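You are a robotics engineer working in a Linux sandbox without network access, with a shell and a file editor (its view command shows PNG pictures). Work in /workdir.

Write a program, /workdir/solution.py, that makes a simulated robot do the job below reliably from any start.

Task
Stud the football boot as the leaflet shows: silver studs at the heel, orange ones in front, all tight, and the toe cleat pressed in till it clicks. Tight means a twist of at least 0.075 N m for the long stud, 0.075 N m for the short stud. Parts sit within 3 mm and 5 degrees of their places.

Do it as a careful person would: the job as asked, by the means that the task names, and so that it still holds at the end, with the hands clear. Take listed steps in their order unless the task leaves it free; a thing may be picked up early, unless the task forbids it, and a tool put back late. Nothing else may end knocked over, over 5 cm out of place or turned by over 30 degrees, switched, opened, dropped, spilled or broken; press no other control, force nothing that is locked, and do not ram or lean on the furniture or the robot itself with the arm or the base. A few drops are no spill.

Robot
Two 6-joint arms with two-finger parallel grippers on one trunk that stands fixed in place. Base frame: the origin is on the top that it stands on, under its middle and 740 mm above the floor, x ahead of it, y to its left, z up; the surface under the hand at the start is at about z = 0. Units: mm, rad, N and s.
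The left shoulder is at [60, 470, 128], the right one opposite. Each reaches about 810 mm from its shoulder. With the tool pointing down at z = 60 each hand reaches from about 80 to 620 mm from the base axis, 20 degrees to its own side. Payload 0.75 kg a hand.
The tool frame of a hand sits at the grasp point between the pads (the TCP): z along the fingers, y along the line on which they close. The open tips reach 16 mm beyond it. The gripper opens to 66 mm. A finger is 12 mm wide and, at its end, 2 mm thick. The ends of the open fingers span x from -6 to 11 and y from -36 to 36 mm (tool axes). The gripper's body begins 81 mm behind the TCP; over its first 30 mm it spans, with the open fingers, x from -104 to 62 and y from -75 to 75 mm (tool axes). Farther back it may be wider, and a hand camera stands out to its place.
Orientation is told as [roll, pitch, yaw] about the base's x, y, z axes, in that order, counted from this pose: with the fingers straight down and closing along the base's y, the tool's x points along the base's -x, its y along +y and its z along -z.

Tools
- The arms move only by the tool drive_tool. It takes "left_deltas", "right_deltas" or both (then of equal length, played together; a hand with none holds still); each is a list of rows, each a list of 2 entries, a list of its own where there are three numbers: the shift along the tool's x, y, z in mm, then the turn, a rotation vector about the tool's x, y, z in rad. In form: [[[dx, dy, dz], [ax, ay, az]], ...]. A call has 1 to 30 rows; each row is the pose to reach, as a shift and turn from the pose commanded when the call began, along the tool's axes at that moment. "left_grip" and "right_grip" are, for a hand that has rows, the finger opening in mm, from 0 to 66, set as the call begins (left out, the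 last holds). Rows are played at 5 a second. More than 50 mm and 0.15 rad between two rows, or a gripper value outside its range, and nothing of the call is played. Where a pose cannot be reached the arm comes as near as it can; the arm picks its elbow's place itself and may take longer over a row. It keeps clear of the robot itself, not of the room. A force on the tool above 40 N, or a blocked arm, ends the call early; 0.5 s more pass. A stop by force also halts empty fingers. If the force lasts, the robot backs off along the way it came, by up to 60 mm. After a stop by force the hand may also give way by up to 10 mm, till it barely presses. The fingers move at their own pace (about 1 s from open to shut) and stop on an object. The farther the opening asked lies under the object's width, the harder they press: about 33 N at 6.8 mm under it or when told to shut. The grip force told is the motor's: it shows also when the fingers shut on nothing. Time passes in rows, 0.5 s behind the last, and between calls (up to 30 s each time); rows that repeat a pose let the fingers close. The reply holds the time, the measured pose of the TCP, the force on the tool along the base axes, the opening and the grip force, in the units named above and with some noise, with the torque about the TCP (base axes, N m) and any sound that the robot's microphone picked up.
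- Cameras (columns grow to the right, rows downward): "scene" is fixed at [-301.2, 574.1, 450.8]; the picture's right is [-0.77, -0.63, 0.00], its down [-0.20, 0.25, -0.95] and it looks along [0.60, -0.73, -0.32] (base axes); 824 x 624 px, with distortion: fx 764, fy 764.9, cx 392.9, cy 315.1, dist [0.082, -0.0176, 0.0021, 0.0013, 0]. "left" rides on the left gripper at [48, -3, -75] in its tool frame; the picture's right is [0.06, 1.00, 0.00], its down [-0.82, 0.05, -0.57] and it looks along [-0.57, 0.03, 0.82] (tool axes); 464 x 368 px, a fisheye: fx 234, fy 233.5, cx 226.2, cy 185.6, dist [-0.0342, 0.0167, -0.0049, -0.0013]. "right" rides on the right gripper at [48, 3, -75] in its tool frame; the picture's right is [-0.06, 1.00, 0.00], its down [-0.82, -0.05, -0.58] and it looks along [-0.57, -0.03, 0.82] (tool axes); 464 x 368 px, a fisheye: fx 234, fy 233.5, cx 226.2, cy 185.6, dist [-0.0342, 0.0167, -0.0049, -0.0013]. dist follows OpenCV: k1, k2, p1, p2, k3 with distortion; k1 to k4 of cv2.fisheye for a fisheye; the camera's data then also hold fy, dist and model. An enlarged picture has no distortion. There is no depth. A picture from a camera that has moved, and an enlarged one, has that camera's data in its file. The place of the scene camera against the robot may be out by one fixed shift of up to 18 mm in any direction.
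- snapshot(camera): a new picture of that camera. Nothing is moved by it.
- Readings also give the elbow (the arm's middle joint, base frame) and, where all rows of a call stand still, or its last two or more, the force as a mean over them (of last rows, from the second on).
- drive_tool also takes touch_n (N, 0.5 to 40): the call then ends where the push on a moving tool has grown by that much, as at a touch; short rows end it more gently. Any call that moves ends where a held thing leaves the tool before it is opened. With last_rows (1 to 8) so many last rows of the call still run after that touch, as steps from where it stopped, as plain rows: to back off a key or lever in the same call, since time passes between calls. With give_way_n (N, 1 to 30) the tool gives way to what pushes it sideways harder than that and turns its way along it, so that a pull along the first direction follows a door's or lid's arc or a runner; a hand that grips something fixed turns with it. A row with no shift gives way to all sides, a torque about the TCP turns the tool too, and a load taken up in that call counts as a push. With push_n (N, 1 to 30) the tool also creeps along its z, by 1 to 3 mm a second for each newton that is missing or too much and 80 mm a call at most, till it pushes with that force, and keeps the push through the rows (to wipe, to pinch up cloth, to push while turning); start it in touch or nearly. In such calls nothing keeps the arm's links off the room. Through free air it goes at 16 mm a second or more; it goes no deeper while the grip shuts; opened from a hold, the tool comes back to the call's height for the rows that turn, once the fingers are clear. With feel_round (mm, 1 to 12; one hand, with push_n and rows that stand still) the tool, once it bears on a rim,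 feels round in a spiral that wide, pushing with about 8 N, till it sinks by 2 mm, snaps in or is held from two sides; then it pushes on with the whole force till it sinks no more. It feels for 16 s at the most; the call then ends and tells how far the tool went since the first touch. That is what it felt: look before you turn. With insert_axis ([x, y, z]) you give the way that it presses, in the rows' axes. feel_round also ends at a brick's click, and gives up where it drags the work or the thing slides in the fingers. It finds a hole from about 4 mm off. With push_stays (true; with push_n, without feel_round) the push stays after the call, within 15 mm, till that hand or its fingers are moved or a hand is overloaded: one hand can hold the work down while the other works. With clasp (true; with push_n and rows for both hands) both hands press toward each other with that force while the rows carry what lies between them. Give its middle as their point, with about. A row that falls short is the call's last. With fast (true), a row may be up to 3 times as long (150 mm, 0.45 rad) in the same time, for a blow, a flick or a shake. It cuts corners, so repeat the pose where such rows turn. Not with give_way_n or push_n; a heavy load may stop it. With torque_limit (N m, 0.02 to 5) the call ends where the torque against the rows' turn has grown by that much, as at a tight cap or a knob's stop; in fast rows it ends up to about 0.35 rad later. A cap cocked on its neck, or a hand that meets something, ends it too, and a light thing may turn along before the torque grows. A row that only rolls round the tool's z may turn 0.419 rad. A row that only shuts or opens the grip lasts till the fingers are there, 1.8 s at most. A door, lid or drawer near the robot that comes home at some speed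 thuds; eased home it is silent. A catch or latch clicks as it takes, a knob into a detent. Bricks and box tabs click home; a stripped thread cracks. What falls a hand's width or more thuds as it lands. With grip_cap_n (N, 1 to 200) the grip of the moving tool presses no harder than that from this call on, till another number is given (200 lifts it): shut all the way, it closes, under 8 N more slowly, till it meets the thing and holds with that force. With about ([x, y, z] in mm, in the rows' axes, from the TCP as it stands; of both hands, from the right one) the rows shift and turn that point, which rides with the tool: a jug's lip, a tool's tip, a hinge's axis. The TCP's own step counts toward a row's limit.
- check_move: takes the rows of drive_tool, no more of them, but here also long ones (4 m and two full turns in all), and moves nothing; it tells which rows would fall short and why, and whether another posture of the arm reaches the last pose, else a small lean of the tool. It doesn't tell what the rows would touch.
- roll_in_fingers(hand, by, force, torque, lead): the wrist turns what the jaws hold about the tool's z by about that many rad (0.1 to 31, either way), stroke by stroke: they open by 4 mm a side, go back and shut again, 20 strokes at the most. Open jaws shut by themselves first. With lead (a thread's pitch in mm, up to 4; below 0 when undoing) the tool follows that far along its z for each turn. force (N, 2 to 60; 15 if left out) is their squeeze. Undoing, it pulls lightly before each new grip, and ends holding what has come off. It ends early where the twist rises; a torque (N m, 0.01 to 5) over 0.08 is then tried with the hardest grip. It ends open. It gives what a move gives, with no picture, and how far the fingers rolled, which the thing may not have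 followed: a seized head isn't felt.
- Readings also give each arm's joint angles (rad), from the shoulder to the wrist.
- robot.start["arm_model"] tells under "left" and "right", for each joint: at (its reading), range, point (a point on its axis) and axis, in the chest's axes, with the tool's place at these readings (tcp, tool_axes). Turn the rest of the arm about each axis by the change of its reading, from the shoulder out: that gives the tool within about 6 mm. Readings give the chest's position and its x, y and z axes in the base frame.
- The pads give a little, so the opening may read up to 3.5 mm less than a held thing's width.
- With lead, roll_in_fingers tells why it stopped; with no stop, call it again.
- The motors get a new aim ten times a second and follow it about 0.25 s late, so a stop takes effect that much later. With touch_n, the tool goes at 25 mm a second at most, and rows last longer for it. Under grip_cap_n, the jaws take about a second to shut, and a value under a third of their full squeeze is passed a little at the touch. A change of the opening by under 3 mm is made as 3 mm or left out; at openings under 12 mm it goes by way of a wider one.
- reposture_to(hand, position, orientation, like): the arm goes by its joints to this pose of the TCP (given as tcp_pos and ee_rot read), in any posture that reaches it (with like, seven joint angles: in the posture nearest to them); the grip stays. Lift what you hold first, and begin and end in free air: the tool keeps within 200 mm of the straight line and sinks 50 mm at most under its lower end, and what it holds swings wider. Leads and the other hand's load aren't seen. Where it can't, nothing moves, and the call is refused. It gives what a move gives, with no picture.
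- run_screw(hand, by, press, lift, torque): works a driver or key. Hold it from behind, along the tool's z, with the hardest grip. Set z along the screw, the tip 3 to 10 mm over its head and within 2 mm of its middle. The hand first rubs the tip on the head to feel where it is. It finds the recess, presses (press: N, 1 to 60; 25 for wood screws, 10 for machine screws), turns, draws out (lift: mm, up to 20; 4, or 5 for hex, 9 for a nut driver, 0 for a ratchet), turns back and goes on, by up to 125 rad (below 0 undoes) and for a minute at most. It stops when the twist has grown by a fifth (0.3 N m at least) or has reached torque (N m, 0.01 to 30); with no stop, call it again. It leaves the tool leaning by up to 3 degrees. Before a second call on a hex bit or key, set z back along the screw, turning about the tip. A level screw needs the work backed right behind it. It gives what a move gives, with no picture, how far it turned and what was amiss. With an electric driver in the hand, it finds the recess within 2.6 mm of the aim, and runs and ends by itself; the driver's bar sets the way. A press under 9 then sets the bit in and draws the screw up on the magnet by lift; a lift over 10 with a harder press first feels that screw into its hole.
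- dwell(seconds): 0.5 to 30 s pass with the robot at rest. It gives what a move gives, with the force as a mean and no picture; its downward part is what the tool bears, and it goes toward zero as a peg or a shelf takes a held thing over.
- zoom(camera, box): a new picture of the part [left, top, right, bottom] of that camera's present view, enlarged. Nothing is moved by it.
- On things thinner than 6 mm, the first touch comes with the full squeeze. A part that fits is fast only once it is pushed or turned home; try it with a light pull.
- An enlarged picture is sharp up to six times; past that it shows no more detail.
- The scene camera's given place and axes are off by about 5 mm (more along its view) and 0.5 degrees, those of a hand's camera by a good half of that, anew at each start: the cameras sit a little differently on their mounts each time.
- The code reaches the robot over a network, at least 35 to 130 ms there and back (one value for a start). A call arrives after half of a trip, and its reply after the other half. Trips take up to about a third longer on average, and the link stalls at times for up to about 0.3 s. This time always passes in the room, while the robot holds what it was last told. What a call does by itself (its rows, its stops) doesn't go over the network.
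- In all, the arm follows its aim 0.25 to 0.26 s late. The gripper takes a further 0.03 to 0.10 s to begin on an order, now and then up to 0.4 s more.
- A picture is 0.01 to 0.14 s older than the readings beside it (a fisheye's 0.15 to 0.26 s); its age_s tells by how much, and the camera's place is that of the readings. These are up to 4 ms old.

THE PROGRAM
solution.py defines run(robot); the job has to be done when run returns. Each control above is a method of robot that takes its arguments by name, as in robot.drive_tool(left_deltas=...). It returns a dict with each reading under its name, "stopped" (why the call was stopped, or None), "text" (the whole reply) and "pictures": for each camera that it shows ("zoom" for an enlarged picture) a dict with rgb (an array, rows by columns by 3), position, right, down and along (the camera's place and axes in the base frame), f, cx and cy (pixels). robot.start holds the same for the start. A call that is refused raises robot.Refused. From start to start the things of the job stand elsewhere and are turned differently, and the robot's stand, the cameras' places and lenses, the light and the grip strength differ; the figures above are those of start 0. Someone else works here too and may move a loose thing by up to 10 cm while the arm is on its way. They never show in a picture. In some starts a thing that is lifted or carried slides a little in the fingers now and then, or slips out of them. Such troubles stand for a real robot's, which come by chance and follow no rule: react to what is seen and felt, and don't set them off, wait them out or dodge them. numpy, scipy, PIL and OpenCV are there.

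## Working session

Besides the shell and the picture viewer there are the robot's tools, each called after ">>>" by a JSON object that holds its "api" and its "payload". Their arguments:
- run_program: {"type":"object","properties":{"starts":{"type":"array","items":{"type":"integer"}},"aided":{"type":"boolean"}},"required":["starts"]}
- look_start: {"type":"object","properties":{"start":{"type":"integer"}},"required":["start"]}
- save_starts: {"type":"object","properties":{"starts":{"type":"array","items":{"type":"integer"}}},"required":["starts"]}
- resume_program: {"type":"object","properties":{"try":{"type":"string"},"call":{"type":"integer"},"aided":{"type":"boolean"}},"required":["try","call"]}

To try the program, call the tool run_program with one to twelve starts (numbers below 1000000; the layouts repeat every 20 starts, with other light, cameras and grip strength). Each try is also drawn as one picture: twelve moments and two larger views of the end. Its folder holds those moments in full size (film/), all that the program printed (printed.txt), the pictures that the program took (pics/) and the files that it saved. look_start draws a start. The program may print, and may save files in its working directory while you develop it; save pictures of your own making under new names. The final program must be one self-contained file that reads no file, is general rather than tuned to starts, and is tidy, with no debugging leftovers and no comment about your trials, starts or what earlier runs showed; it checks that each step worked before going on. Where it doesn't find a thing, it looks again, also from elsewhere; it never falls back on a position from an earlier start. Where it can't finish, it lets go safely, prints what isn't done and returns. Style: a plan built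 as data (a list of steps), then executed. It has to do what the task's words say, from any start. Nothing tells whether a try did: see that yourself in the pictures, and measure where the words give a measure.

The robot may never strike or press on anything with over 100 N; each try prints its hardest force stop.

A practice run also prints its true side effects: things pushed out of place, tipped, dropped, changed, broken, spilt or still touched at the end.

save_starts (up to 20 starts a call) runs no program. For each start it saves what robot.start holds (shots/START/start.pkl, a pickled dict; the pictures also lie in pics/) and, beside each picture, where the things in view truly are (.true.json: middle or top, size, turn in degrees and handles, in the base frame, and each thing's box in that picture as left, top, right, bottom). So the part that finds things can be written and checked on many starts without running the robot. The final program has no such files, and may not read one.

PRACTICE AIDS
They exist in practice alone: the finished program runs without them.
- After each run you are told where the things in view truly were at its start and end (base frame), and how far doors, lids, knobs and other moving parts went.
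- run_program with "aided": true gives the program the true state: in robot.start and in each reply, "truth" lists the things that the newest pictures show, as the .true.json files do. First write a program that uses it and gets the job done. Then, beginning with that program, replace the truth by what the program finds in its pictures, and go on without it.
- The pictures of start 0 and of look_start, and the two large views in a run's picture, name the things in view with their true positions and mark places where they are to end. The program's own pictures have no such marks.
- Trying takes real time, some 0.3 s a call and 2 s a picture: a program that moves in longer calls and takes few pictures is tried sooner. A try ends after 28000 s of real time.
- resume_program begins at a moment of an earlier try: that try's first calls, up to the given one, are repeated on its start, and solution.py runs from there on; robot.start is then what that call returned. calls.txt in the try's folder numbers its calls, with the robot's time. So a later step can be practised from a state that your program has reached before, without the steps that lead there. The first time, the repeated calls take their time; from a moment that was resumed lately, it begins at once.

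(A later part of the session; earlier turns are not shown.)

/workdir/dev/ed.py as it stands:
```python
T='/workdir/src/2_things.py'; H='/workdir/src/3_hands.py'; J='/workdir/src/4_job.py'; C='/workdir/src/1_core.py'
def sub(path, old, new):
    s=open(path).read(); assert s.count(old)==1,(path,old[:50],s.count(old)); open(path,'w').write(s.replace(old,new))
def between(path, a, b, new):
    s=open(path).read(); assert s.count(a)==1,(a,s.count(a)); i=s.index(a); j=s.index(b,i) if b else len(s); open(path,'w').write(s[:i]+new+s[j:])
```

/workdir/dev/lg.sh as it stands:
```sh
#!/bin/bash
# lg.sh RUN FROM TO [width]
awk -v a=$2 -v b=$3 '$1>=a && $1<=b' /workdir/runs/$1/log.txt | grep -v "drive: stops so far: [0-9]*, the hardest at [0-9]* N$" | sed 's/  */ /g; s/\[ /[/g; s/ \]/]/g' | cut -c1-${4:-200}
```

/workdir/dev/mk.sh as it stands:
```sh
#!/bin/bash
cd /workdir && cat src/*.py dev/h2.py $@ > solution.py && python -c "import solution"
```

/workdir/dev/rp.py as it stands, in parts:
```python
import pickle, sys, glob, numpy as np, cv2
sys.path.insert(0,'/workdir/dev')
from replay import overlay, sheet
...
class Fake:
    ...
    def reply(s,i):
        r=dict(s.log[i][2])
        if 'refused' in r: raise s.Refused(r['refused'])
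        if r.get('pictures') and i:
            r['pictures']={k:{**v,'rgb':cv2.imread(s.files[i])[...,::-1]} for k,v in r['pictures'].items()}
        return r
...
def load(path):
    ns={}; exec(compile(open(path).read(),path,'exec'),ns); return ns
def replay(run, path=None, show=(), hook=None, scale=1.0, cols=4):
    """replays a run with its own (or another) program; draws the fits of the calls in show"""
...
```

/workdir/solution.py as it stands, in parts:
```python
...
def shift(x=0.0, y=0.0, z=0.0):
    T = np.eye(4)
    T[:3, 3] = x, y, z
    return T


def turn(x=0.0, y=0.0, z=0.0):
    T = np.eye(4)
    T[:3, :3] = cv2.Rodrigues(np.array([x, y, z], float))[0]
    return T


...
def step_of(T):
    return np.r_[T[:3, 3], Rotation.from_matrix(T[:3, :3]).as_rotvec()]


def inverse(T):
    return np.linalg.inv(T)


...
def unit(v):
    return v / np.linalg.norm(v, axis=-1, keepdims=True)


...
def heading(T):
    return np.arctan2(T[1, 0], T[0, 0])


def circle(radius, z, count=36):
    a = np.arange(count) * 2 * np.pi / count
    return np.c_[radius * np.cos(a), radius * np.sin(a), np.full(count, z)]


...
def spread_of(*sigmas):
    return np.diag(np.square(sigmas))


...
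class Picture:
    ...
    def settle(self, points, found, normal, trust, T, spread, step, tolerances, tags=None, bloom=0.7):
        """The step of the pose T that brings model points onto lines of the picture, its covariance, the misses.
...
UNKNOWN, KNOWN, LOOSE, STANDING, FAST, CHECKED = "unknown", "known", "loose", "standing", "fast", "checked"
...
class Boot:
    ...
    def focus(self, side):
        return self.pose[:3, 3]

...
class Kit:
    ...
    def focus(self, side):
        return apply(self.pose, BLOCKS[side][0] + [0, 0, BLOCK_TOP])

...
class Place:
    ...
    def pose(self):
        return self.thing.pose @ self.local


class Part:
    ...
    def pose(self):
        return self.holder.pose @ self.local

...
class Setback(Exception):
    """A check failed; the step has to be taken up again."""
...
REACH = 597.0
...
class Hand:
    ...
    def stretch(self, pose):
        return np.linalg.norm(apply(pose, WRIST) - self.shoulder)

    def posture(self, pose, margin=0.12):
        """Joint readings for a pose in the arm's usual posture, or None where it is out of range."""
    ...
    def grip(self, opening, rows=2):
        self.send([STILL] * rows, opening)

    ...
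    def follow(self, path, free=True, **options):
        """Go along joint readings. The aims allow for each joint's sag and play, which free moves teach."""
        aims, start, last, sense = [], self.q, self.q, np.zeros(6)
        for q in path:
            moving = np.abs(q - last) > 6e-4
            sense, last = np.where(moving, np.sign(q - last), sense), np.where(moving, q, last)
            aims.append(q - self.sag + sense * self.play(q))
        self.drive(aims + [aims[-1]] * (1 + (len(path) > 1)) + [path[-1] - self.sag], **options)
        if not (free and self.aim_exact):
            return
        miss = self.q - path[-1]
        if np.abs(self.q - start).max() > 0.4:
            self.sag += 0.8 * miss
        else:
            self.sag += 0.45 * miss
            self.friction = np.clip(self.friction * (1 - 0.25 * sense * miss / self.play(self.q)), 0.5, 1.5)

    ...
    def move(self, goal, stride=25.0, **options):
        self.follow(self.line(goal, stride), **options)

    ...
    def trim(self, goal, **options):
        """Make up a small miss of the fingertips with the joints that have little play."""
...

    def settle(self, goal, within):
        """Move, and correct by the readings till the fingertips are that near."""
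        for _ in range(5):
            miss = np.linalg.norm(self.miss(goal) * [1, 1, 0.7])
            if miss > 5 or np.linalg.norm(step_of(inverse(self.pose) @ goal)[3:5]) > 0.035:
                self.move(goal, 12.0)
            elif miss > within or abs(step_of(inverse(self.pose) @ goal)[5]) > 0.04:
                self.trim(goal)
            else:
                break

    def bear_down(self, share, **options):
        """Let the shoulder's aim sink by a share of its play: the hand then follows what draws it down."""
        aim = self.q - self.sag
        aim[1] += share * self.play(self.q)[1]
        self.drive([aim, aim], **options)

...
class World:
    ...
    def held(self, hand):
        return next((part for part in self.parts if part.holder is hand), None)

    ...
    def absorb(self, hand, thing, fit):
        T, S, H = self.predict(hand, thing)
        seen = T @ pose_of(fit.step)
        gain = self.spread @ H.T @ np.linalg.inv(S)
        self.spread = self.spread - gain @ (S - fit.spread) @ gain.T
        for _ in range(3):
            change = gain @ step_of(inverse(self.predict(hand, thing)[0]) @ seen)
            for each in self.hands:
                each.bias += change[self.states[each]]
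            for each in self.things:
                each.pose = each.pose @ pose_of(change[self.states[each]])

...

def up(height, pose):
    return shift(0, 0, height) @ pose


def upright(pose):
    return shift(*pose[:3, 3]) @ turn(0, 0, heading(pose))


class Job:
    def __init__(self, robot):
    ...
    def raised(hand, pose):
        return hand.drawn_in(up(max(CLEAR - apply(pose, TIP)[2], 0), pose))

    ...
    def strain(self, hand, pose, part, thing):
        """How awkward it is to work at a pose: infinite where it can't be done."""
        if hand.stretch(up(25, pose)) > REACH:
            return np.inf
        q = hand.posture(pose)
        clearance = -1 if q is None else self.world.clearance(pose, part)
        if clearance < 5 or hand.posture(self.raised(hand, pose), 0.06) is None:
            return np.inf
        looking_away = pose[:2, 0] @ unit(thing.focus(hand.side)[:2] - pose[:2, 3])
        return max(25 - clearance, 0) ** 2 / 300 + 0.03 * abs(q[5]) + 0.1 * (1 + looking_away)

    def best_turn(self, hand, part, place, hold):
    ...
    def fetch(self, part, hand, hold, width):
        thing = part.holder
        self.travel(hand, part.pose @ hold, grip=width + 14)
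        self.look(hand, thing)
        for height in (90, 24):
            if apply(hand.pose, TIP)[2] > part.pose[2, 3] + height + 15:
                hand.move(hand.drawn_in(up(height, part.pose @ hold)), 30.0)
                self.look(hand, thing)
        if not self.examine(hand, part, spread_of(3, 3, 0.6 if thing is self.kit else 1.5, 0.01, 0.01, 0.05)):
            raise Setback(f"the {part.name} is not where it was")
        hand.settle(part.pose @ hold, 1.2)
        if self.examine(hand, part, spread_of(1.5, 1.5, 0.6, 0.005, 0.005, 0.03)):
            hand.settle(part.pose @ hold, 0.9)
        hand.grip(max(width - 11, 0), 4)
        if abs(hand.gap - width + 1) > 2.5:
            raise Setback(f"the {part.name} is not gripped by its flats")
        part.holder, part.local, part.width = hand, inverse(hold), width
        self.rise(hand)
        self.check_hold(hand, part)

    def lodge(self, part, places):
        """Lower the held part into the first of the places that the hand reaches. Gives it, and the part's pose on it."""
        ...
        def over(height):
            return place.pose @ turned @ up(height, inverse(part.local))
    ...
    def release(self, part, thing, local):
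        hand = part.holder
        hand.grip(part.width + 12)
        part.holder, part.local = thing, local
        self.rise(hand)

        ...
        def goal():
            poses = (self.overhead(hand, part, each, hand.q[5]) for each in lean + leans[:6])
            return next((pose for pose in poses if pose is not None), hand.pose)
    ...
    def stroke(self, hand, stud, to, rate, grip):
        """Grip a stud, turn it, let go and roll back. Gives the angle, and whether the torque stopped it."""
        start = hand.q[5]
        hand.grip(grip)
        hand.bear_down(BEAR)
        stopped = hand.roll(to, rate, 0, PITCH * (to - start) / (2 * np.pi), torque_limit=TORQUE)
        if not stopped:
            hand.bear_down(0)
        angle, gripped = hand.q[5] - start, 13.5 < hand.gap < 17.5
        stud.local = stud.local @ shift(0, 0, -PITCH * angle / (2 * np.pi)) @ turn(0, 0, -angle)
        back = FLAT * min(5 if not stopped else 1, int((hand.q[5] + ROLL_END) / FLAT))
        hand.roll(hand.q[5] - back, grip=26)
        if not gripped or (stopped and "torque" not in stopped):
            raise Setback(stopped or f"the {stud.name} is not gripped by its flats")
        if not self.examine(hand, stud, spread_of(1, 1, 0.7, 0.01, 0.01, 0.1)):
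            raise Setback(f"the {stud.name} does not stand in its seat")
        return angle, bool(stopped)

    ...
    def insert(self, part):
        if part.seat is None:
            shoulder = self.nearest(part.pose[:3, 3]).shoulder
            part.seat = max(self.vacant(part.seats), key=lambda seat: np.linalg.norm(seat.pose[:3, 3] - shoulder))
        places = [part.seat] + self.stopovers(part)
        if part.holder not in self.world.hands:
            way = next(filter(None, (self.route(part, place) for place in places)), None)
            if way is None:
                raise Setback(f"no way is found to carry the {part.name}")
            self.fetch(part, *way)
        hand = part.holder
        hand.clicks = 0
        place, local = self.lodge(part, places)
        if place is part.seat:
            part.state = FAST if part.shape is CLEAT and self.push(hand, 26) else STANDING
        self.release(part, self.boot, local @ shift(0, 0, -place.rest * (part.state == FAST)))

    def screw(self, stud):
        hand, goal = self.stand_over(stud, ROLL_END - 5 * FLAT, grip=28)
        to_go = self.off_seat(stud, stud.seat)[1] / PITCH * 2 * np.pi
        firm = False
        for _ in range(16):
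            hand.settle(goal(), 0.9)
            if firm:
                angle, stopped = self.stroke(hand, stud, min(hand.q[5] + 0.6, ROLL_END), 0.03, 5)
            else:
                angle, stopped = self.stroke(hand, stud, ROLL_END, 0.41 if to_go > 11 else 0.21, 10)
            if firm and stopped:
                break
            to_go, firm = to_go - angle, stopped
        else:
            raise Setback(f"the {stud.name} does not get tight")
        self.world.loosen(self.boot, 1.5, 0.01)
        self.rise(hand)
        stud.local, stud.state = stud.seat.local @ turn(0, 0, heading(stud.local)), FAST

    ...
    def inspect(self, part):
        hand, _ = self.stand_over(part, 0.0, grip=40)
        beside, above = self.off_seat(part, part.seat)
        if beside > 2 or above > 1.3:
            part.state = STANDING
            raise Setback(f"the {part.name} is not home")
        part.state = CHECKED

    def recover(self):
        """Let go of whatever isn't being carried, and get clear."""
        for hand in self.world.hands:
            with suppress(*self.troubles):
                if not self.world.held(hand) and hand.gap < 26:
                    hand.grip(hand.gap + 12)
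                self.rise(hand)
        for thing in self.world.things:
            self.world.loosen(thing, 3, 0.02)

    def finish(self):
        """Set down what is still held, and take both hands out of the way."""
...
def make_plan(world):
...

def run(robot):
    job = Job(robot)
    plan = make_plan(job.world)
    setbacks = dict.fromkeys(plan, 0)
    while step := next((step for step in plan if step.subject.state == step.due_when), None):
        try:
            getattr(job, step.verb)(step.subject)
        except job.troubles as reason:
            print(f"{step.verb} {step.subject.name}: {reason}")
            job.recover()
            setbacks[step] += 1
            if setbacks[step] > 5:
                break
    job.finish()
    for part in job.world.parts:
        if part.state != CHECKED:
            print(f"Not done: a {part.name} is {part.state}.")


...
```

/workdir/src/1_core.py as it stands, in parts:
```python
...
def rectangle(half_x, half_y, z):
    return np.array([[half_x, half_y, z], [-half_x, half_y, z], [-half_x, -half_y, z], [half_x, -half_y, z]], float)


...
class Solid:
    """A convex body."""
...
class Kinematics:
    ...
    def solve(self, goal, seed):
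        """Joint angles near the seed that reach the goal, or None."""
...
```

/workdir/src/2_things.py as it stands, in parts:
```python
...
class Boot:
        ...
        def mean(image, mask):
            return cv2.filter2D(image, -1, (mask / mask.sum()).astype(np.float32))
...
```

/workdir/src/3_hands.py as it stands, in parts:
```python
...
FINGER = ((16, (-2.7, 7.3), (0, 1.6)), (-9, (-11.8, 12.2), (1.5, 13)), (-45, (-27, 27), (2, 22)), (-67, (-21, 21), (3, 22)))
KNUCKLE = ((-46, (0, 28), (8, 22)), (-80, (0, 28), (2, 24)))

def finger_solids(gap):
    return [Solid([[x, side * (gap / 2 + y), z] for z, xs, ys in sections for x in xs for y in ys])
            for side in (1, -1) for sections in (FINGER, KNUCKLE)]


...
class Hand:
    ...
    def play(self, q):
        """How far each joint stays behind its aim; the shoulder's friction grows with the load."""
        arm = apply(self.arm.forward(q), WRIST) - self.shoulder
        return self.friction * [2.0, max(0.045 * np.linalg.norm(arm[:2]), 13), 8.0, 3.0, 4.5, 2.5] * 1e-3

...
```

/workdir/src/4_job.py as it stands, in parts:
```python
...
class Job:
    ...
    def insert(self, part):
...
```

```bash
cd /workdir && dev/lg.sh 020_start9 328 342 210; echo; dev/lg.sh 020_start10 160 176 210;  echo; dev/lg.sh 020_start10 510 520 210; echo; dev/lg.sh 020_start18 735 761 210 | grep -v "trim\|renew"
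```

```text
 328 498.4 trim r [0.25 -0.79 1.04] sag [0.25 33.67 -3.62 2.03 6.91 -2.29] fr [1.4 0.74 0.5 0.5 0.5 1.38]
 329 499.6 trim r [-0.03 0.35 -0.37] sag [0.44 33.48 -2.71 1.98 5.61 -1.69] fr [1.35 0.74 0.5 0.5 0.5 1.5]
 329 499.6 settle r [-0.03 0.35 -0.37]
 330 501.3 grip (10,) q7 -2.32 F [4.5, 7.5, 2.1] T [-0.17, 0.05, -0.03] gap 14.80 29.10
 332 508.1 roll [2.93 0.21 0. 0.67] q7 2.92 F [6.8, 10.0, 10.7] T [-0.18, 0.21, 0.06] gap 14.80 29.00 tip [333.38 -14.27 165.35]
 334 513.0 roll [-2.31] q7 -2.31 F [5.6, 10.6, 4.7] T [-0.13, 0.13, -0.03] gap 25.80 0.00 tip [333.8 -14.39 164.95]
 335 513.0 measure orange stud share 0.44 step [-3.77 1.58 -1.64 0.08 -0.31 -0.21] local [72.97 26.62 -0.06 -104.13 0.32] in tool [-0.07 -2.45 17.54] [([333.0, -12.0, 166.0], 159.0, 0)]
 335 513.0 !! SETBACK the orange stud does not stand in its seat
 335 513.0 RECOVER
 336 514.3 grip (37.8,) q7 -0.11 F [0.1, 0.5, -1.9] T [-0.06, -0.1, 0.04] gap 38.00 0.10
 337 515.5 grip (37.8,) q7 -2.31 F [4.7, 5.9, 1.3] T [-0.05, 0.04, -0.01] gap 37.60 0.10
 338 517.6 SCREW orange stud
 340 518.8 track r boot True share 0.94 n 229 step [1.12 0.4 0.46] pose [259.75 -28.82 162.56 -7.56 1.21]
 342 520.5 track r boot True share 0.86 n 225 step [0.46 -0.21 -0.36] pose [260.51 -28.25 162.61 -7.6 1.21]

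 161 247.7 trim l [0.33 0.38 4.18] sag [0.95 29.46 9.19 3.5 0.83 1.52] fr [1.5 0.74 0.81 0.82 0.6 1.2]
 162 248.8 trim l [0.45 0.45 -3.19] sag [0.32 29.9 12.72 4.08 -1.37 1.3] fr [1.5 0.74 0.56 0.82 0.5 1.25]
 163 250.0 trim l [0.65 0.32 -2.37] sag [-0.29 29.43 16.99 4.15 -4.73 2.23] fr [1.5 0.74 0.86 0.82 0.91 1.04]
 164 251.2 trim l [0.15 0.3 0.03] sag [-0.66 28.97 17.63 4.77 -4.85 3.58] fr [1.5 0.74 0.91 0.82 0.93 1.34]
 164 251.2 settle l [0.15 0.3 0.03]
 165 251.2 track l boot True share 0.88 n 218 step [-0.06 0.14 0.32] pose [266.76 -42.75 163.42 51.11 0.22]
 165 251.2 off_seat [0.46 10.07]
 166 252.5 trim l [-0.53 -0.18 1.5] sag [-0.66 28.97 17.63 4.77 -4.85 3.58] fr [1.5 0.74 0.91 0.82 0.93 1.34]
 167 252.5 track l boot True share 0.90 n 223 step [-0.16 -0.13 -0.03] pose [266.72 -42.8 163.42 51.1 0.22]
 168 252.5 measure silver stud share 0.89 step [-0.34 0.03 -0.2 0.03 0.05 0.15] local [-0.23 0.15 18.65 0.28 22.61] in tool [-0.23 0.15 18.65] [([192.0, -109.0, 175.0], -143.0, 0)]
 168 252.5 off_seat [0.71 5.96]
 169 253.9 trim l [-0.46 0.04 3.27] sag [-0.66 28.97 17.63 4.77 -4.85 3.58] fr [1.5 0.74 0.91 0.82 0.93 1.34]
 170 253.9 track l boot True share 0.90 n 221 step [0.16 -0.2 0.73] pose [266.7 -42.8 163.44 51.12 0.21]
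 171 253.9 measure silver stud share 0.89 step [0.01 -0. 0.09 -0.02 0. 0.03] local [-0.19 0.16 18.57 0.25 22.61] in tool [-0.19 0.16 18.57] [([192.0, -109.0, 176.0], -143.0, 1)]
 171 253.9 off_seat [0.78 7.13]
 172 255.3 trim l [0.66 0.28 3.75] sag [-0.66 28.97 17.63 4.77 -4.85 3.58] fr [1.5 0.74 0.91 0.82 0.93 1.34]
 173 255.3 track l boot True share 0.88 n 225 step [-0.04 0.09 0.12] pose [266.66 -42.79 163.45 51.13 0.22]
 174 255.3 measure silver stud share 0.92 step [-0.01 0. -0.12 0.03 -0.01 -0.05] local [-0.24 0.15 18.68 0.3 22.6] in tool [-0.24 0.15 18.68] [([194.0, -109.0, 178.0], -143.0, 1)]
 174 255.3 off_seat [0.82 8.12]
 174 255.3 !! SETBACK the silver stud has not gone into its place
 174 255.3 RECOVER
 175 257.4 INSERT silver stud
 175 257.4 LODGE silver stud 

 513 775.8 settle r [1.39 -0.56 12.08]
 514 777.0 grip (5,) q7 -1.67 F [6.0, 8.5, 2.7] T [-0.13, 0.15, -0.02] gap 6.00 0.00
 516 782.7 roll [-1.07 0.03 0. 0.08] q7 -1.08 F [-1.3, -2.3, -2.2] T [0.1, -0.09, 0.02] gap 6.00 0.00 tip [339.43 -9.99 178.19]
 518 785.9 roll [-2.13] q7 -2.13 F [3.1, 6.2, 0.0] T [-0.03, 0.07, -0.02] gap 26.00 0.10 tip [340.95 -9.97 185.3]
 518 785.9 !! SETBACK the orange stud is not gripped by its flats
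 518 785.9 RECOVER
 520 788.6 renew r [-0.52 0.32 2.24 -6.81 -5.16 -1.51]
 520 788.6 renew r [-0.52 0.32 2.24 -6.81 -5.16 -1.51]
 520 788.6 SCREW orange stud
 520 788.6 renew r [-0.52 0.32 2.24 -6.81 -5.16 -1.51]
 520 788.6 renew r [-0.52 0.32 2.24 -6.81 -5.16 -1.51]

 735 1102.4 track r boot True share 0.86 n 365 step [-0.48 -0.13 0.87] pose [227.07 -57.74 161.65 162.98 0.56]
 736 1102.4 measure orange stud share 1.00 step [-0.37 -0.33 0.37 -0.53 0.18 -0.02] local [71.72 -34.87 0.37 105.65 0.56] in tool [-0.66 -0.24 36.84] [([170.0, -4.0, 164.0], 179.0, 1)]
 736 1102.4 off_seat [0.49 0.37]
 736 1102.4 INSPECT orange stud
 739 1106.8 track r boot True share 0.92 n 373 step [-0.47 0.05 -0.28] pose [227.11 -57.68 161.67 162.99 0.57]
 741 1108.6 track r boot True share 0.83 n 420 step [-0.08 -0.29 0.05] pose [227.09 -57.61 161.66 162.99 0.57]
 742 1108.6 measure orange stud share 1.00 step [-0.12 -0.51 0.58 -0.48 -0.18 -0.33] local [22. -31.95 0.58 29.62 0.51] in tool [-1.17 0.36 40.56] [([217.0, -22.0, 165.0], 103.0, 1)]
 742 1108.6 off_seat [0.52 0.58]
 742 1108.6 INSPECT orange stud
 745 1113.0 track r boot True share 0.91 n 258 step [-1.02 0.34 -0.26] pose [227.12 -57.75 161.69 162.92 0.57]
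 747 1114.8 track r boot True share 0.91 n 224 step [-0.02 -0.11 -0.25] pose [227.13 -57.83 161.7 162.88 0.56]
 748 1114.8 measure orange stud share 1.00 step [0.29 0.19 0.4 0.2 -0.09 -0.06] local [71.07 27.14 0.4 -165.18 0.22] in tool [-1.48 0.19 40.52] [([152.0, -64.0, 164.0], -93.0, 1)]
 748 1114.8 off_seat [0.35 0.4]
 748 1114.8 INSPECT orange stud
 751 1119.3 track r boot True share 0.93 n 234 step [0.04 -0.13 -0.07] pose [227.03 -57.86 161.72 162.92 0.57]
 753 1121.3 track r boot True share 0.86 n 228 step [-0.47 0.19 0.3] pose [227.13 -57.94 161.74 162.9 0.58]
 754 1121.3 measure orange stud share 1.00 step [-0.14 -1.3 0.26 -0.49 0.17 -0.02] local [22.36 29.34 0.26 28.67 0.52] in tool [-0.55 0.38 39.98] [([198.0, -81.0, 164.0], 102.0, 1)]
 754 1121.3 off_seat [1.31 0.26]
 754 1121.3 INSPECT toe cleat
 757 1125.5 track r boot True share 0.78 n 268 step [-0.82 -0.03 0.55] pose [227.29 -58.05 161.72 162.92 0.59]
 759 1127.4 track r boot True share 0.73 n 255 step [-0.33 -0.36 0.04] pose [227.1 -58.06 161.76 162.94 0.61]
 760 1127.4 measure toe cleat share 0.82 step [-0.03 0.41 0.13 0.83 0. 0.06] local [111.75 -6.77 -0.93 -89.93 0.83] in tool [1.14 -0.17 39.12] [([124.0, -19.0, 162.0], -17.0, 1)]
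 760 1127.4 off_seat [0.67 1.97]
 760 1127.4 !! SETBACK the toe cleat is not home
 760 1127.4 RECOVER
 761 1130.0 PRESS toe cleat
```

```bash
cd /workdir && cat > dev/t1.py <<'E'
"""per-joint record of every follow(): q before, aims, q after"""
import sys,pickle; sys.path.insert(0,'/workdir/dev')
from rp import *
run=sys.argv[1]; out=[]
def hook(ns,F):
    H=ns['Hand']; d0=H.drive; f0=H.follow
    def drive(s,aims,**k):
        q0=s.q.copy(); ex=s.aim_exact; a0=s.arm.solve(s.aim,s.q); i0=F.i
        try: return d0(s,aims,**k)
        finally: out.append(dict(i=F.i,side=s.side,q0=q0,aim0=a0,aims=np.array(aims),q1=s.q.copy(),exact=ex and s.aim_exact,sag=s.sag.copy(),play=s.play(q0),want=getattr(s,'want',None),free=getattr(s,'fr',None),gap=s.gap)); s.want=None
    def follow(s,path,free=True,**k):
        s.want=path[-1].copy(); s.fr=free; return f0(s,path,free,**k)
    H.drive=drive; H.follow=follow
replay(run,hook=hook)
pickle.dump(out,open(f'/tmp/moves_{run}.pkl','wb')); print(len(out))
E
(python dev/t1.py 020_start10 | tail -1; python dev/t1.py 020_start19 | tail -1 ; python dev/t1.py 020_start9 | tail -1) & (python dev/t1.py 020_start11 | tail -1;  python dev/t1.py 020_start13 | tail -1; python dev/t1.py 020_start18 | tail -1); wait
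python - <<'E'
import pickle,numpy as np
np.set_printoptions(precision=1,suppress=True,linewidth=200)
M=pickle.load(open('/tmp/moves_020_start10.pkl','rb'))
for m in M:
    if 158<=m['i']<=173 or 505<=m['i']<=513:
        print(m['i'],m['exact'],len(m['aims']),'want',(m['want']-m['q0'])*1e3 if m['want'] is not None else None,'got',(m['q1']-m['q0'])*1e3,'\n      q1-edge',(m['q1']-m['aims'][-2])*1e3,'q1-centre',(m['q1']-m['aims'][-1])*1e3)
E
```

```text
434
354
309
369
376
393
160 True 5 want [  2.9 -13.8  70.5  -6.7 -62.4 -14. ] got [  0.5 -11.8  72.7  -7.5 -61.8 -10.6] 
      q1-edge [-2.9 47.8  5.5  6.2  1.8  7.1] q1-centre [-0.3 31.2 15.2  3.6 -3.2  4.4]
161 True 3 want [ 2.8  0.  -5.9  0.   3.  -3.6] got [  2.7  -1.6 -16.5  -1.1  12.8  -5.8] 
      q1-edge [-2.1 28.6 12.5  2.9  1.   3.9] q1-centre [ 0.9 28.6  3.4  2.9  6.2  0.3]
162 True 3 want [  0.5   0.   13.8   0.  -12.7   1.3] got [ -0.9   1.   21.6   1.3 -17.6   0.8] 
      q1-edge [-0.5 30.4 10.6  4.8 -1.3 -2. ] q1-centre [-0.5 30.4 17.   4.8 -4.1  1. ]
163 True 3 want [ 1.   0.  -9.9  0.   6.7  1.4] got [-0.4 -1.1 -0.4  0.2 -0.8  3.5] 
      q1-edge [ -4.   28.8  26.7   4.2 -11.1   0.2] q1-centre [-1.  28.8 22.2  4.2 -8.8  3.4]
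164 True 3 want [ 1.3  0.  -7.4  0.   5.5 -2.1] got [ 0.4 -1.  -6.   1.4  5.2  0.9] 
      q1-edge [-4.1 28.4 25.3  5.5 -9.1  7.8] q1-centre [-1.1 28.4 18.4  5.5 -5.   5.2]
166 True 3 want [  0.3   0.   18.2   0.  -16.4  -5.2] got [  2.6   0.6  12.7  -3.6 -11.9 -11.6] 
      q1-edge [ 1.6 29.6  4.9  1.2  3.8  0.6] q1-centre [ 1.6 29.6 12.2  1.2 -0.4 -2.8]
169 True 3 want [-1.2  0.   5.2  0.  -6.5  7.7] got [-0.7 -0.5 -4.7  1.4  2.5  7.4] 
      q1-edge [ 2.8 28.5  0.4  6.1  8.3 -0.1] q1-centre [-0.2 28.5  7.7  6.1  4.1  3.3]
172 True 3 want [-1.4  0.   8.8  0.  -8.9  1.4] got [-2.4 -0.9 -1.7 -0.1  0.5  2.6] 
      q1-edge [ 1.4 28.1 -0.1  4.7  8.7  1.5] q1-centre [-1.6 28.1  7.1  4.7  4.5  4.8]
505 True 2 want None got [ 0.1  0.5 -0.5 -0.   0.   0.1] 
      q1-edge [ 3.4  5.3 14.1 -1.  -3.7 -0.2] q1-centre [ 3.4  5.3 14.1 -1.  -3.7 -0.2]
509 False 3 want [  1.4   0.   -1.1   0.    5.1 -44.7] got [ -0.5   1.4 -30.6  -0.7  19.5 -44.4] 
      q1-edge [-1.  30.5 -8.7 -1.7  7.7  2.4] q1-centre [  1.4  30.5 -15.   -1.7  10.7   0.1]
510 False 3 want [-3.5 12.4  4.5 14.3  5.9 -3.3] got [-8.8 -3.6  6.  18.3  5.8 -7.6] 
      q1-edge [ 0.5 -7.3  9.8 -1.  -6.8 -2.3] q1-centre [-1.9 13.1 16.1  3.  -3.8 -4.6]
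511 False 3 want [ 5.3 16.  -1.5 -4.   0.1  4.3] got [ 0.9  0.1 -9.4 -3.6  3.9 -1.3] 
      q1-edge [-3.4 -7.2 13.   3.4  0.1 -8.2] q1-centre [-1.  13.2  6.7 -0.6  0.1 -5.9]
512 False 3 want [ 4.4 15.9  7.9 -0.4 -3.9  5.6] got [ 0.4 -0.4 -3.3 -1.9  1.5  0.8] 
      q1-edge [-3.1 -7.5 -3.  -2.5  4.6 -7.4] q1-centre [-0.6 12.8  3.4 -2.5  1.6 -5.1]
513 False 5 want [ 4.  16.3 11.2  1.5 -5.4  4.8] got [ 0.1 -1.   1.8  4.4 -3.4  0.1] 
      q1-edge [-3.  -8.5 -1.2 -2.1  1.2 -7.3] q1-centre [-0.5 11.8  5.2  1.9 -1.8 -5. ]
```

```bash
cd /workdir && python - <<'E'
import pickle,numpy as np,glob
np.set_printoptions(precision=1,suppress=True,linewidth=200)
R=[]
for f in glob.glob('/tmp/moves_020*.pkl'):
    for m in pickle.load(open(f,'rb')):
        if m['want'] is None or len(m['aims'])!=3 or abs(m['want'][1]-m['q0'][1])>1e-9: continue
        w=(m['want']-m['q0'])*1e3; g=(m['q1']-m['q0'])*1e3
        R.append([m['q0'][2],m['exact'],m['free'],*w,*g,*(m['q1']-m['aims'][-2])*1e3,*(m['q1']-m['aims'][-1])*1e3])
R=np.array(R,float); print(len(R))
for ex in (1,0):
  for lo,hi in ((.3,.6),(.6,.75),(.75,.9),(.9,1.2),(1.2,3)):
    s=R[(R[:,0]>lo)&(R[:,0]<=hi)&(R[:,1]==ex)]
    if len(s)<3: continue
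    e=s[:,9:15]-s[:,3:9]
    print(ex,lo,hi,len(s),'rms err',np.sqrt((e**2).mean(0)),'corr e2,e4 %.2f'%np.corrcoef(e[:,2],e[:,4])[0,1],'wrong way %.2f'%np.mean(s[:,11]*np.sign(s[:,5])<-2))
s=R[(R[:,1]==1)&(R[:,2]==1)]
for j in (0,2,4,5):
  for lo,hi in ((.3,.8),(.8,3)):
    t=s[(s[:,0]>lo)&(s[:,0]<hi)]
    for sg in (1,-1):
        k=(t[:,3+j]*sg>0.6); mv=k&(t[:,9+j]*sg>2)
        print(j,lo,sg,k.sum(),mv.sum(),'q-edge moved',np.percentile(t[mv,15+j],[10,50,90]),'unmoved',np.percentile(t[k&~mv,15+j],[10,50,90]))
E
```

```text
854
1 0.6 0.75 78 rms err [0.7 2.3 7.  1.  5.2 2.1] corr e2,e4 -0.86 wrong way 0.08
1 0.75 0.9 103 rms err [0.8 1.4 5.9 1.6 5.2 2.4] corr e2,e4 -0.86 wrong way 0.10
1 0.9 1.2 210 rms err [1.3 1.  3.4 1.2 3.4 2.1] corr e2,e4 -0.67 wrong way 0.04
1 1.2 3 330 rms err [1.3 0.7 3.1 1.3 3.1 2.5] corr e2,e4 -0.66 wrong way 0.01
0 0.6 0.75 10 rms err [ 1.3  3.5 12.1  1.3  6.1 13.4] corr e2,e4 -0.92 wrong way 0.00
0 0.75 0.9 3 rms err [ 1.2  4.7  6.   1.8  5.8 14.3] corr e2,e4 -0.97 wrong way 0.33
0 0.9 1.2 42 rms err [1.  2.  6.8 1.5 3.9 8.8] corr e2,e4 -0.66 wrong way 0.14
0 1.2 3 74 rms err [1.3 1.  5.3 1.5 3.2 8.6] corr e2,e4 -0.51 wrong way 0.01
0 0.3 1 29 8 q-edge moved [-2.1 -1.1  1. ] unmoved [-3.2 -2.   1. ]
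0 0.3 -1 12 2 q-edge moved [0.6 0.9 1.3] unmoved [2.  3.1 4.3]
0 0.8 1 236 127 q-edge moved [-3.6 -2.2 -0.9] unmoved [-5.2 -3.4 -1.5]
0 0.8 -1 219 87 q-edge moved [0.7 2.1 3.6] unmoved [1.5 3.3 4.5]
2 0.3 1 54 39 q-edge moved [-5.8  2.1 14.4] unmoved [-16.5  -3.2   9.2]
2 0.3 -1 41 30 q-edge moved [-1.   8.9 23.8] unmoved [ 8.  14.3 26.9]
2 0.8 1 261 157 q-edge moved [-3.2  0.3  6.3] unmoved [-6.4 -2.1  2.7]
2 0.8 -1 204 119 q-edge moved [ 7.8 12.1 18.2] unmoved [10.4 14.4 18.2]
4 0.3 1 31 27 q-edge moved [-8.8 -0.6  4.7] unmoved [-19.   -6.1  -2.6]
4 0.3 -1 61 47 q-edge moved [-4.7  3.1 10.6] unmoved [ 2.5  9.1 12.2]
4 0.8 1 183 129 q-edge moved [-7.7 -2.2  1.1] unmoved [-10.   -5.9  -2.7]
4 0.8 -1 292 208 q-edge moved [-2.1  2.4  6.5] unmoved [ 2.8  5.3 10.2]
5 0.3 1 37 15 q-edge moved [-3.4 -0.8  1. ] unmoved [-5.7 -4.  -1.6]
5 0.3 -1 33 15 q-edge moved [0.3 1.9 4.7] unmoved [0.3 4.9 7.1]
5 0.8 1 150 58 q-edge moved [-4.3 -1.2  1.9] unmoved [-6.6 -3.8 -1.6]
5 0.8 -1 305 197 q-edge moved [-0.8  2.4  6.1] unmoved [1.8 4.2 7.7]
```

```bash
cd /workdir && PYTHONPATH=dev python - <<'E'
from ed import *
sub(J,'''def up(height, pose):
    return shift(0, 0, height) @ pose


def upright(pose):
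    return shift(*pose[:3, 3]) @ turn(0, 0, heading(pose))


''','')
sub(C,'''def circle(radius, z, count=36):''','''def up(height, pose):
    return shift(0, 0, height) @ pose


def upright(pose):
    return shift(*pose[:3, 3]) @ turn(0, 0, heading(pose))


def circle(radius, z, count=36):''')
sub(H,'''            self.sag += 0.45 * miss
            self.friction = np.clip(self.friction * (1 - 0.25 * sense''','''            self.sag += 0.35 * miss
            self.friction = np.clip(self.friction * (1 - 0.15 * sense''')
between(H,'    def settle(self, goal, within):','    def bear_down','''    def settle(self, goal, within):
        """Move to just above the goal, and correct by the readings till the fingertips are that near."""
        for _ in range(6):
            miss = np.linalg.norm(self.miss(goal) * [1, 1, 0.7])
            error = step_of(inverse(self.pose) @ goal)
            if miss > 6 or np.linalg.norm(error[3:5]) > 0.04:
                self.move(up(2.5, goal), 12.0)
            elif miss > within or abs(error[5]) > 0.04:
                self.trim(goal)
            else:
                break
        if np.linalg.norm(self.miss(goal)) > 4.5:
            raise Setback(f"the {self.name} does not get to its place")

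''')
sub(J,'''        if hand.stretch(up(25, pose)) > REACH:
            return np.inf
        q = hand.posture(pose)
        clearance = -1 if q is None else self.world.clearance(pose, part)
        if clearance < 5 or hand.posture(self.raised(hand, pose), 0.06) is None:
            return np.inf
        looking_away = pose[:2, 0] @ unit(thing.focus(hand.side)[:2] - pose[:2, 3])
        return max(25 - clearance, 0) ** 2 / 300 + 0.03 * abs(q[5]) + 0.1 * (1 + looking_away)
''','''        spare = REACH - hand.stretch(up(12 if part.holder is hand else 25, pose))
        q = hand.posture(pose, 0.08 if part.holder is hand else 0.12) if spare > 0 else None
        clearance = -1 if q is None else self.world.clearance(pose, part)
        if clearance < (3 if part.holder is hand else 5) or hand.posture(self.raised(hand, pose), 0.06) is None:
            return np.inf
        looking_away = pose[:2, 0] @ unit(thing.focus(hand.side)[:2] - pose[:2, 3])
        return (max(25 - clearance, 0) ** 2 / 300 + max(25 - spare, 0) ** 2 / 2000 + 0.03 * abs(q[5])
                + 0.1 * (1 + looking_away))
''')
sub(J,'spread_of(3, 3, 0.6 if thing is self.kit else 1.5, 0.01, 0.01, 0.05)','spread_of(3, 3, 1.5, 0.01, 0.01, 0.05)')
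sub(J,'spread_of(1.5, 1.5, 0.6, 0.005, 0.005, 0.03)','spread_of(1.5, 1.5, 1, 0.005, 0.005, 0.03)')
sub(J,'''        for _ in range(3):
            hand.trim(over(depth - 0.5), free=False)''','''        for beyond in (0.7, 1.5, 2.5, 3.5):
            hand.trim(over(depth - beyond), free=False)''')
sub(J,'spread_of(1, 1, 0.7, 0.01, 0.01, 0.1)','spread_of(1.5, 1.5, 0.7, 0.01, 0.01, 0.1)')
sub(J,'''            hand.settle(goal(), 0.9)
            if firm:''','''            hand.settle(goal(), 2.0 if firm else 0.9)
            if firm:''')
sub(J,"place, local = self.lodge(part, places)\n        if place is part.seat:","place, local = self.lodge(part, places + [part.hole])\n        if place is part.seat:")
sub(J,"self.release(part, self.boot, local @ shift","self.release(part, place.thing, local @ shift")
sub(J,"if beside > 2 or above > 1.3:","if max(beside, above) > 2.6:")
sub(J,'''                if not self.world.held(hand) and hand.gap < 26:
                    hand.grip(hand.gap + 12)''','''                if not self.world.held(hand) and hand.gap > 3 and hand.reply[hand.side + "_gripper_force"] > 3:
                    hand.grip(min(hand.gap + 12, 66))''')
between(J,'def run(robot):',None,'''def run(robot):
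    job = Job(robot)
    plan = make_plan(job.world)
    attempts = dict.fromkeys(plan, 0)
    while step := next((step for step in plan if step.subject.state == step.due_when), None):
        attempts[step] += 1
        if attempts[step] > 9:
            break
        try:
            getattr(job, step.verb)(step.subject)
        except job.troubles as reason:
            print(f"{step.verb} {step.subject.name}: {reason}")
            job.recover()
    job.finish()
    for part in job.world.parts:
        if part.state != CHECKED:
            print(f"Not done: {part.name} ({part.state}).")
''')
E
dev/mk.sh && cp solution.py /tmp/s.py && cat dev/b3.py | head -50; dev/lg.sh 020_start5 140 148
```

```text
import sys,json,time,pickle; sys.path.insert(0,'/workdir/dev')
import numpy as np,glob
ns={}; exec(compile(''.join(open(f).read() for f in sorted(glob.glob('/workdir/src/*.py'))),'all','exec'),ns); globals().update(ns)
np.set_printoptions(precision=2,suppress=True,linewidth=200)
L=json.load(open('/workdir/dev/layouts.json')); L['10'][2]=[275,-25,10]
class R: Refused=ValueError
for k in (sys.argv[1:] or L):
    b,by,kp,ky=L[k]
    r=R(); r.start=pickle.load(open(f'/workdir/shots/{k}/start.pkl','rb'))
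    job=Job(r); w=job.world
    job.boot.pose=shift(b[0],b[1],163)@turn(0,0,np.radians(by)); job.kit.pose=shift(kp[0],kp[1],0)@turn(0,0,np.radians(ky))
    out=[]; t=time.time()
    for p in w.parts:
        sh=job.nearest(p.pose[:3,3]).shoulder
        p.seat=max(job.vacant(p.seats),key=lambda s:np.linalg.norm(s.pose[:3,3]-sh)); txt=''
        for n in range(3):
            place,way=next(((pl,wy) for pl in [p.seat]+job.stopovers(p) if (wy:=job.route(p,pl))),(None,None))
            if way is None: txt+='NONE'; break
            h,hold,width=way; c,tn=job.best_turn(h,p,place,hold); goal=place.pose@tn@up(place.rest,hold)
            txt+='%s%+3.0f w%2.0f c%2.0f/%2.0f'%(h.side[0],-np.degrees(np.arcsin(hold[2,0])),width,w.clearance(p.pose@hold,p),w.clearance(goal,p))
            p.holder,p.local=job.boot,place.local@tn
            if place is p.seat: break
            txt+=' > '
        out.append(txt)
    print(k.rjust(2),' | '.join(out),'%.1fs'%(time.time()-t))
 141 220.8 measure silver stud share 0.96 step [0.22 -0.53 -0.37 -0.69 0.13 0.12] local [1.01 0.07 19.51 -62. 21.47] in tool [1.01 0.07 19.51] [([246.0, 227.0, 216.0], -88.0, 1)]
 141 220.8 LODGE silver stud 
 144 233.4 track l boot True share 0.76 n 93 step [-0.02 -0.04 1.25] pose [185.96 44.69 164.38 84.1 0.5]
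 146 234.8 measure silver stud share 0.91 step [-0.1 0.02 -0.25 0.04 0.26 0.13] local [0.85 0.15 19.72 -62.21 21.64] in tool [0.85 0.15 19.72] [([164.0, -50.0, 189.0], -80.0, 0)]
 147 234.8 track l boot False share 0.57 n 219 step [-0.72 -0.19 -0.31] pose [185.96 44.69 164.38 84.1 0.5]
 147 234.8 track l boot False share 0.56 n 219 step [-0.73 -0.2 -0.32] pose [185.96 44.69 164.38 84.1 0.5]
 147 234.8 find l boot False pose [185.96 44.69 164.38 84.1 0.5]
 147 234.8 !! SETBACK the boot is not where it was
 147 234.8 RECOVER
```

```bash
cd /workdir && python dev/b3.py 2>&1 | cut -c1-220
```

```text
 0 l -0 w16 c26/32 | l -0 w16 c26/23 | r -0 w16 c18/32 | r -0 w16 c22/25 | r-15 w16 c14/28 | r-15 w16 c21/22 | r -0 w12 c26/16 4.0s
 1 l -0 w16 c18/32 | l -0 w16 c26/23 | r -0 w16 c18/32 | r -0 w16 c22/29 | r -8 w16 c19/22 | r -0 w16 c26/23 | r -0 w25 c26/17 3.1s
 2 l-22 w16 c13/26 | l-28 w16 c19/23 | r+15 w16 c22/29 | r +8 w16 c25/23 | r -0 w16 c26/25 | r -0 w16 c26/23 | r -0 w12 c26/16 3.4s
 3 l-22 w16 c21/26 | l-15 w16 c23/23 | r -0 w16 c18/32 | r -0 w16 c22/29 | r -0 w16 c26/26 | r -0 w16 c26/23 | r -0 w12 c26/16 3.5s
 4 l-15 w16 c14/28 | l -8 w16 c19/24 | r -0 w16 c18/32 | r -0 w16 c22/29 | r -0 w16 c22/25 | r -0 w16 c21/23 | r -0 w12 c26/16 3.4s
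 5 l-15 w16 c14/28 | l-15 w16 c19/26 | r-28 w16 c17/24 | r-22 w16 c21/22 | r-15 w16 c23/28 | r -8 w16 c25/21 | r-33 w25 c17/ 7 3.3s
 6 l-22 w16 c21/26 | l-15 w16 c23/26 | r -0 w16 c18/32 | r -0 w16 c22/25 | r -0 w16 c26/24 | r -0 w16 c26/23 | r -0 w12 c26/16 2.8s
 7 l-22 w16 c21/26 | l-15 w16 c23/26 | r-15 w16 c22/28 | r -0 w16 c22/23 | r -0 w16 c18/24 | r -0 w16 c21/23 | r-15 w25 c23/12 3.3s
 8 l -0 w16 c26/32 | l -0 w16 c26/23 | r-15 w16 c17/28 | r-15 w16 c23/24 | r -0 w16 c26/23 | r -0 w16 c26/23 | r-15 w12 c23/12 3.2s
 9 l -0 w16 c26/32 | l -0 w16 c26/23 | r -8 w16 c18/30 | r -0 w16 c26/23 | r-22 w16 c10/26 | r-22 w16 c16/26 | r -0 w25 c26/16 3.8s
10 l-28 w16 c19/24 | l-22 w16 c21/22 | r -8 w16 c16/30 | r -8 w16 c25/25 | r -0 w16 c18/23 | r -0 w16 c26/23 | r+22 w25 c23/13 3.4s
11 r-33 w16 c17/25 | l-22 w16 c21/26 | r -0 w16 c18/32 | r -0 w16 c22/26 | r -0 w16 c18/29 | r -0 w16 c26/23 | r -0 w12 c23/16 3.1s
12 l -0 w16 c26/32 | l -0 w16 c26/23 | r-28 w16 c17/24 | r+15 w16 c24/27 | r-15 w16 c23/26 | r +8 w16 c26/25 | r -0 w12 c26/16 3.2s
13 l-22 w16 c14/26 | l-22 w16 c21/22 | r-33 w16 c17/22 | r-33 w16 c17/23 | r-28 w16 c19/24 | r-22 w16 c21/26 | r-15 w25 c23/11 > l -0 w12 c27/16 4.9s
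14 l -0 w16 c24/32 | l -0 w16 c24/23 | r-22 w16 c21/26 | r-15 w16 c23/24 | r -8 w16 c25/30 | r -0 w16 c26/23 | r-15 w12 c23/12 3.2s
15 l -0 w16 c25/32 | l -0 w16 c26/23 | r-15 w16 c17/28 | r-15 w16 c23/25 | r -0 w16 c26/27 | r -0 w16 c26/23 | r -8 w12 c25/14 2.7s
16 l-15 w16 c23/28 | l -8 w16 c25/24 | r-15 w16 c17/28 | r-15 w16 c23/25 | r -8 w16 c25/24 | r -0 w16 c26/23 | r-22 w25 c21/10 3.0s
17 l-15 w16 c23/28 | l -8 w16 c25/21 | r -0 w16 c18/32 | r -0 w16 c22/26 | r -0 w16 c26/29 | r -0 w16 c26/23 | r -0 w12 c26/16 2.8s
18 l-28 w16 c19/24 | l-22 w16 c21/22 | r -0 w16 c18/32 | r -0 w16 c22/24 | r -0 w16 c26/24 | r -0 w16 c24/23 | r -0 w12 c26/16 2.9s
19 l -8 w16 c16/30 | l -0 w16 c26/23 | r-28 w16 c17/24 | r-22 w16 c21/24 | r+15 w16 c22/28 | r +8 w16 c26/25 | r -8 w12 c25/14 3.4s
```

```bash
cd /workdir && cat > dev/t2.py <<'E'
import sys; sys.path.insert(0,'/workdir/dev')
from rp import *
new={}; exec(''.join(open(f).read() for f in sorted(glob.glob('/workdir/src/*.py'))),new)
def hook(ns,F):
    ns['FINGER'],ns['KNUCKLE']=new['FINGER'],new['KNUCKLE']
    exec('''def finger_solids(gap):
    return [Solid([[x, side * (gap / 2 + y), z] for z, xs, ys in sections for x in xs for y in ys])
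            for side in (1, -1) for sections in (FINGER, KNUCKLE)]''',ns)
replay(sys.argv[1],None,[int(x) for x in sys.argv[2].split(',')],hook,1.5,2)
E
python dev/t2.py 020_start5 144,147
```

```text
shown
```

View /workdir/pics/m.png

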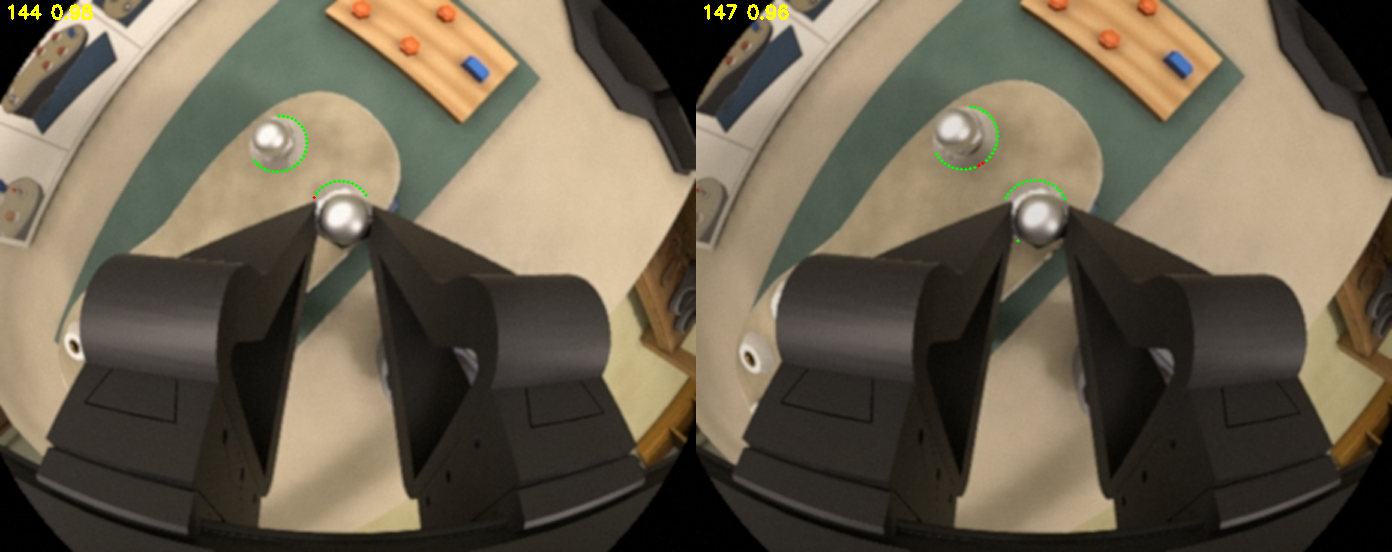

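```bash
cd /workdir && PYTHONPATH=dev python - <<'E'
from ed import *
between(H,'\n\nFINGER = (','def finger_edges','''
FINGER = ((16, (-2.7, 7.3), (0, 1.6)), (-9, (-11.8, 12.2), (1.5, 13)), (-45, (-27, 27), (2, 22)), (-67, (-21, 21), (3, 22)))
KNUCKLE = ((-46, (0, 28), (8, 22)), (-80, (0, 28), (2, 24)))
RAIL = Solid(rectangle(22, 60, -67), rectangle(22, 60, -80))


def finger_solids(gap):
    """What hides things from the hand's camera. A section is its z and its spans in x and, from the pad, in y."""
    return [RAIL] + [Solid([[x, side * (gap / 2 + y), z] for z, xs, ys in sections for x in xs for y in ys])
                     for side in (1, -1) for sections in (FINGER, KNUCKLE)]


''')
E
dev/mk.sh; sed -n 8,26p src/3_hands.py
```

```text
TIP = np.array([0.0, 0.0, 16.0])
FINGERTIP = np.array([[12.2, 12.9, -9], [7.3, 1.55, 16], [7.3, -0.1, 16], [-2.7, -0.1, 16], [-11.8, 2.4, -9]])
PAD_MIDDLE = 2.3
STILL = [[0.0, 0.0, 0.0], [0.0, 0.0, 0.0]]
WRIST = np.array([0.0, 0.0, -200.0])
REACH = 597.0

FINGER = ((16, (-2.7, 7.3), (0, 1.6)), (-9, (-11.8, 12.2), (1.5, 13)), (-45, (-27, 27), (2, 22)), (-67, (-21, 21), (3, 22)))
KNUCKLE = ((-46, (0, 28), (8, 22)), (-80, (0, 28), (2, 24)))
RAIL = Solid(rectangle(22, 60, -67), rectangle(22, 60, -80))


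def finger_solids(gap):
    """What hides things from the hand's camera. A section is its z and its spans in x and, from the pad, in y."""
    return [RAIL] + [Solid([[x, side * (gap / 2 + y), z] for z, xs, ys in sections for x in xs for y in ys])
                     for side in (1, -1) for sections in (FINGER, KNUCKLE)]
```

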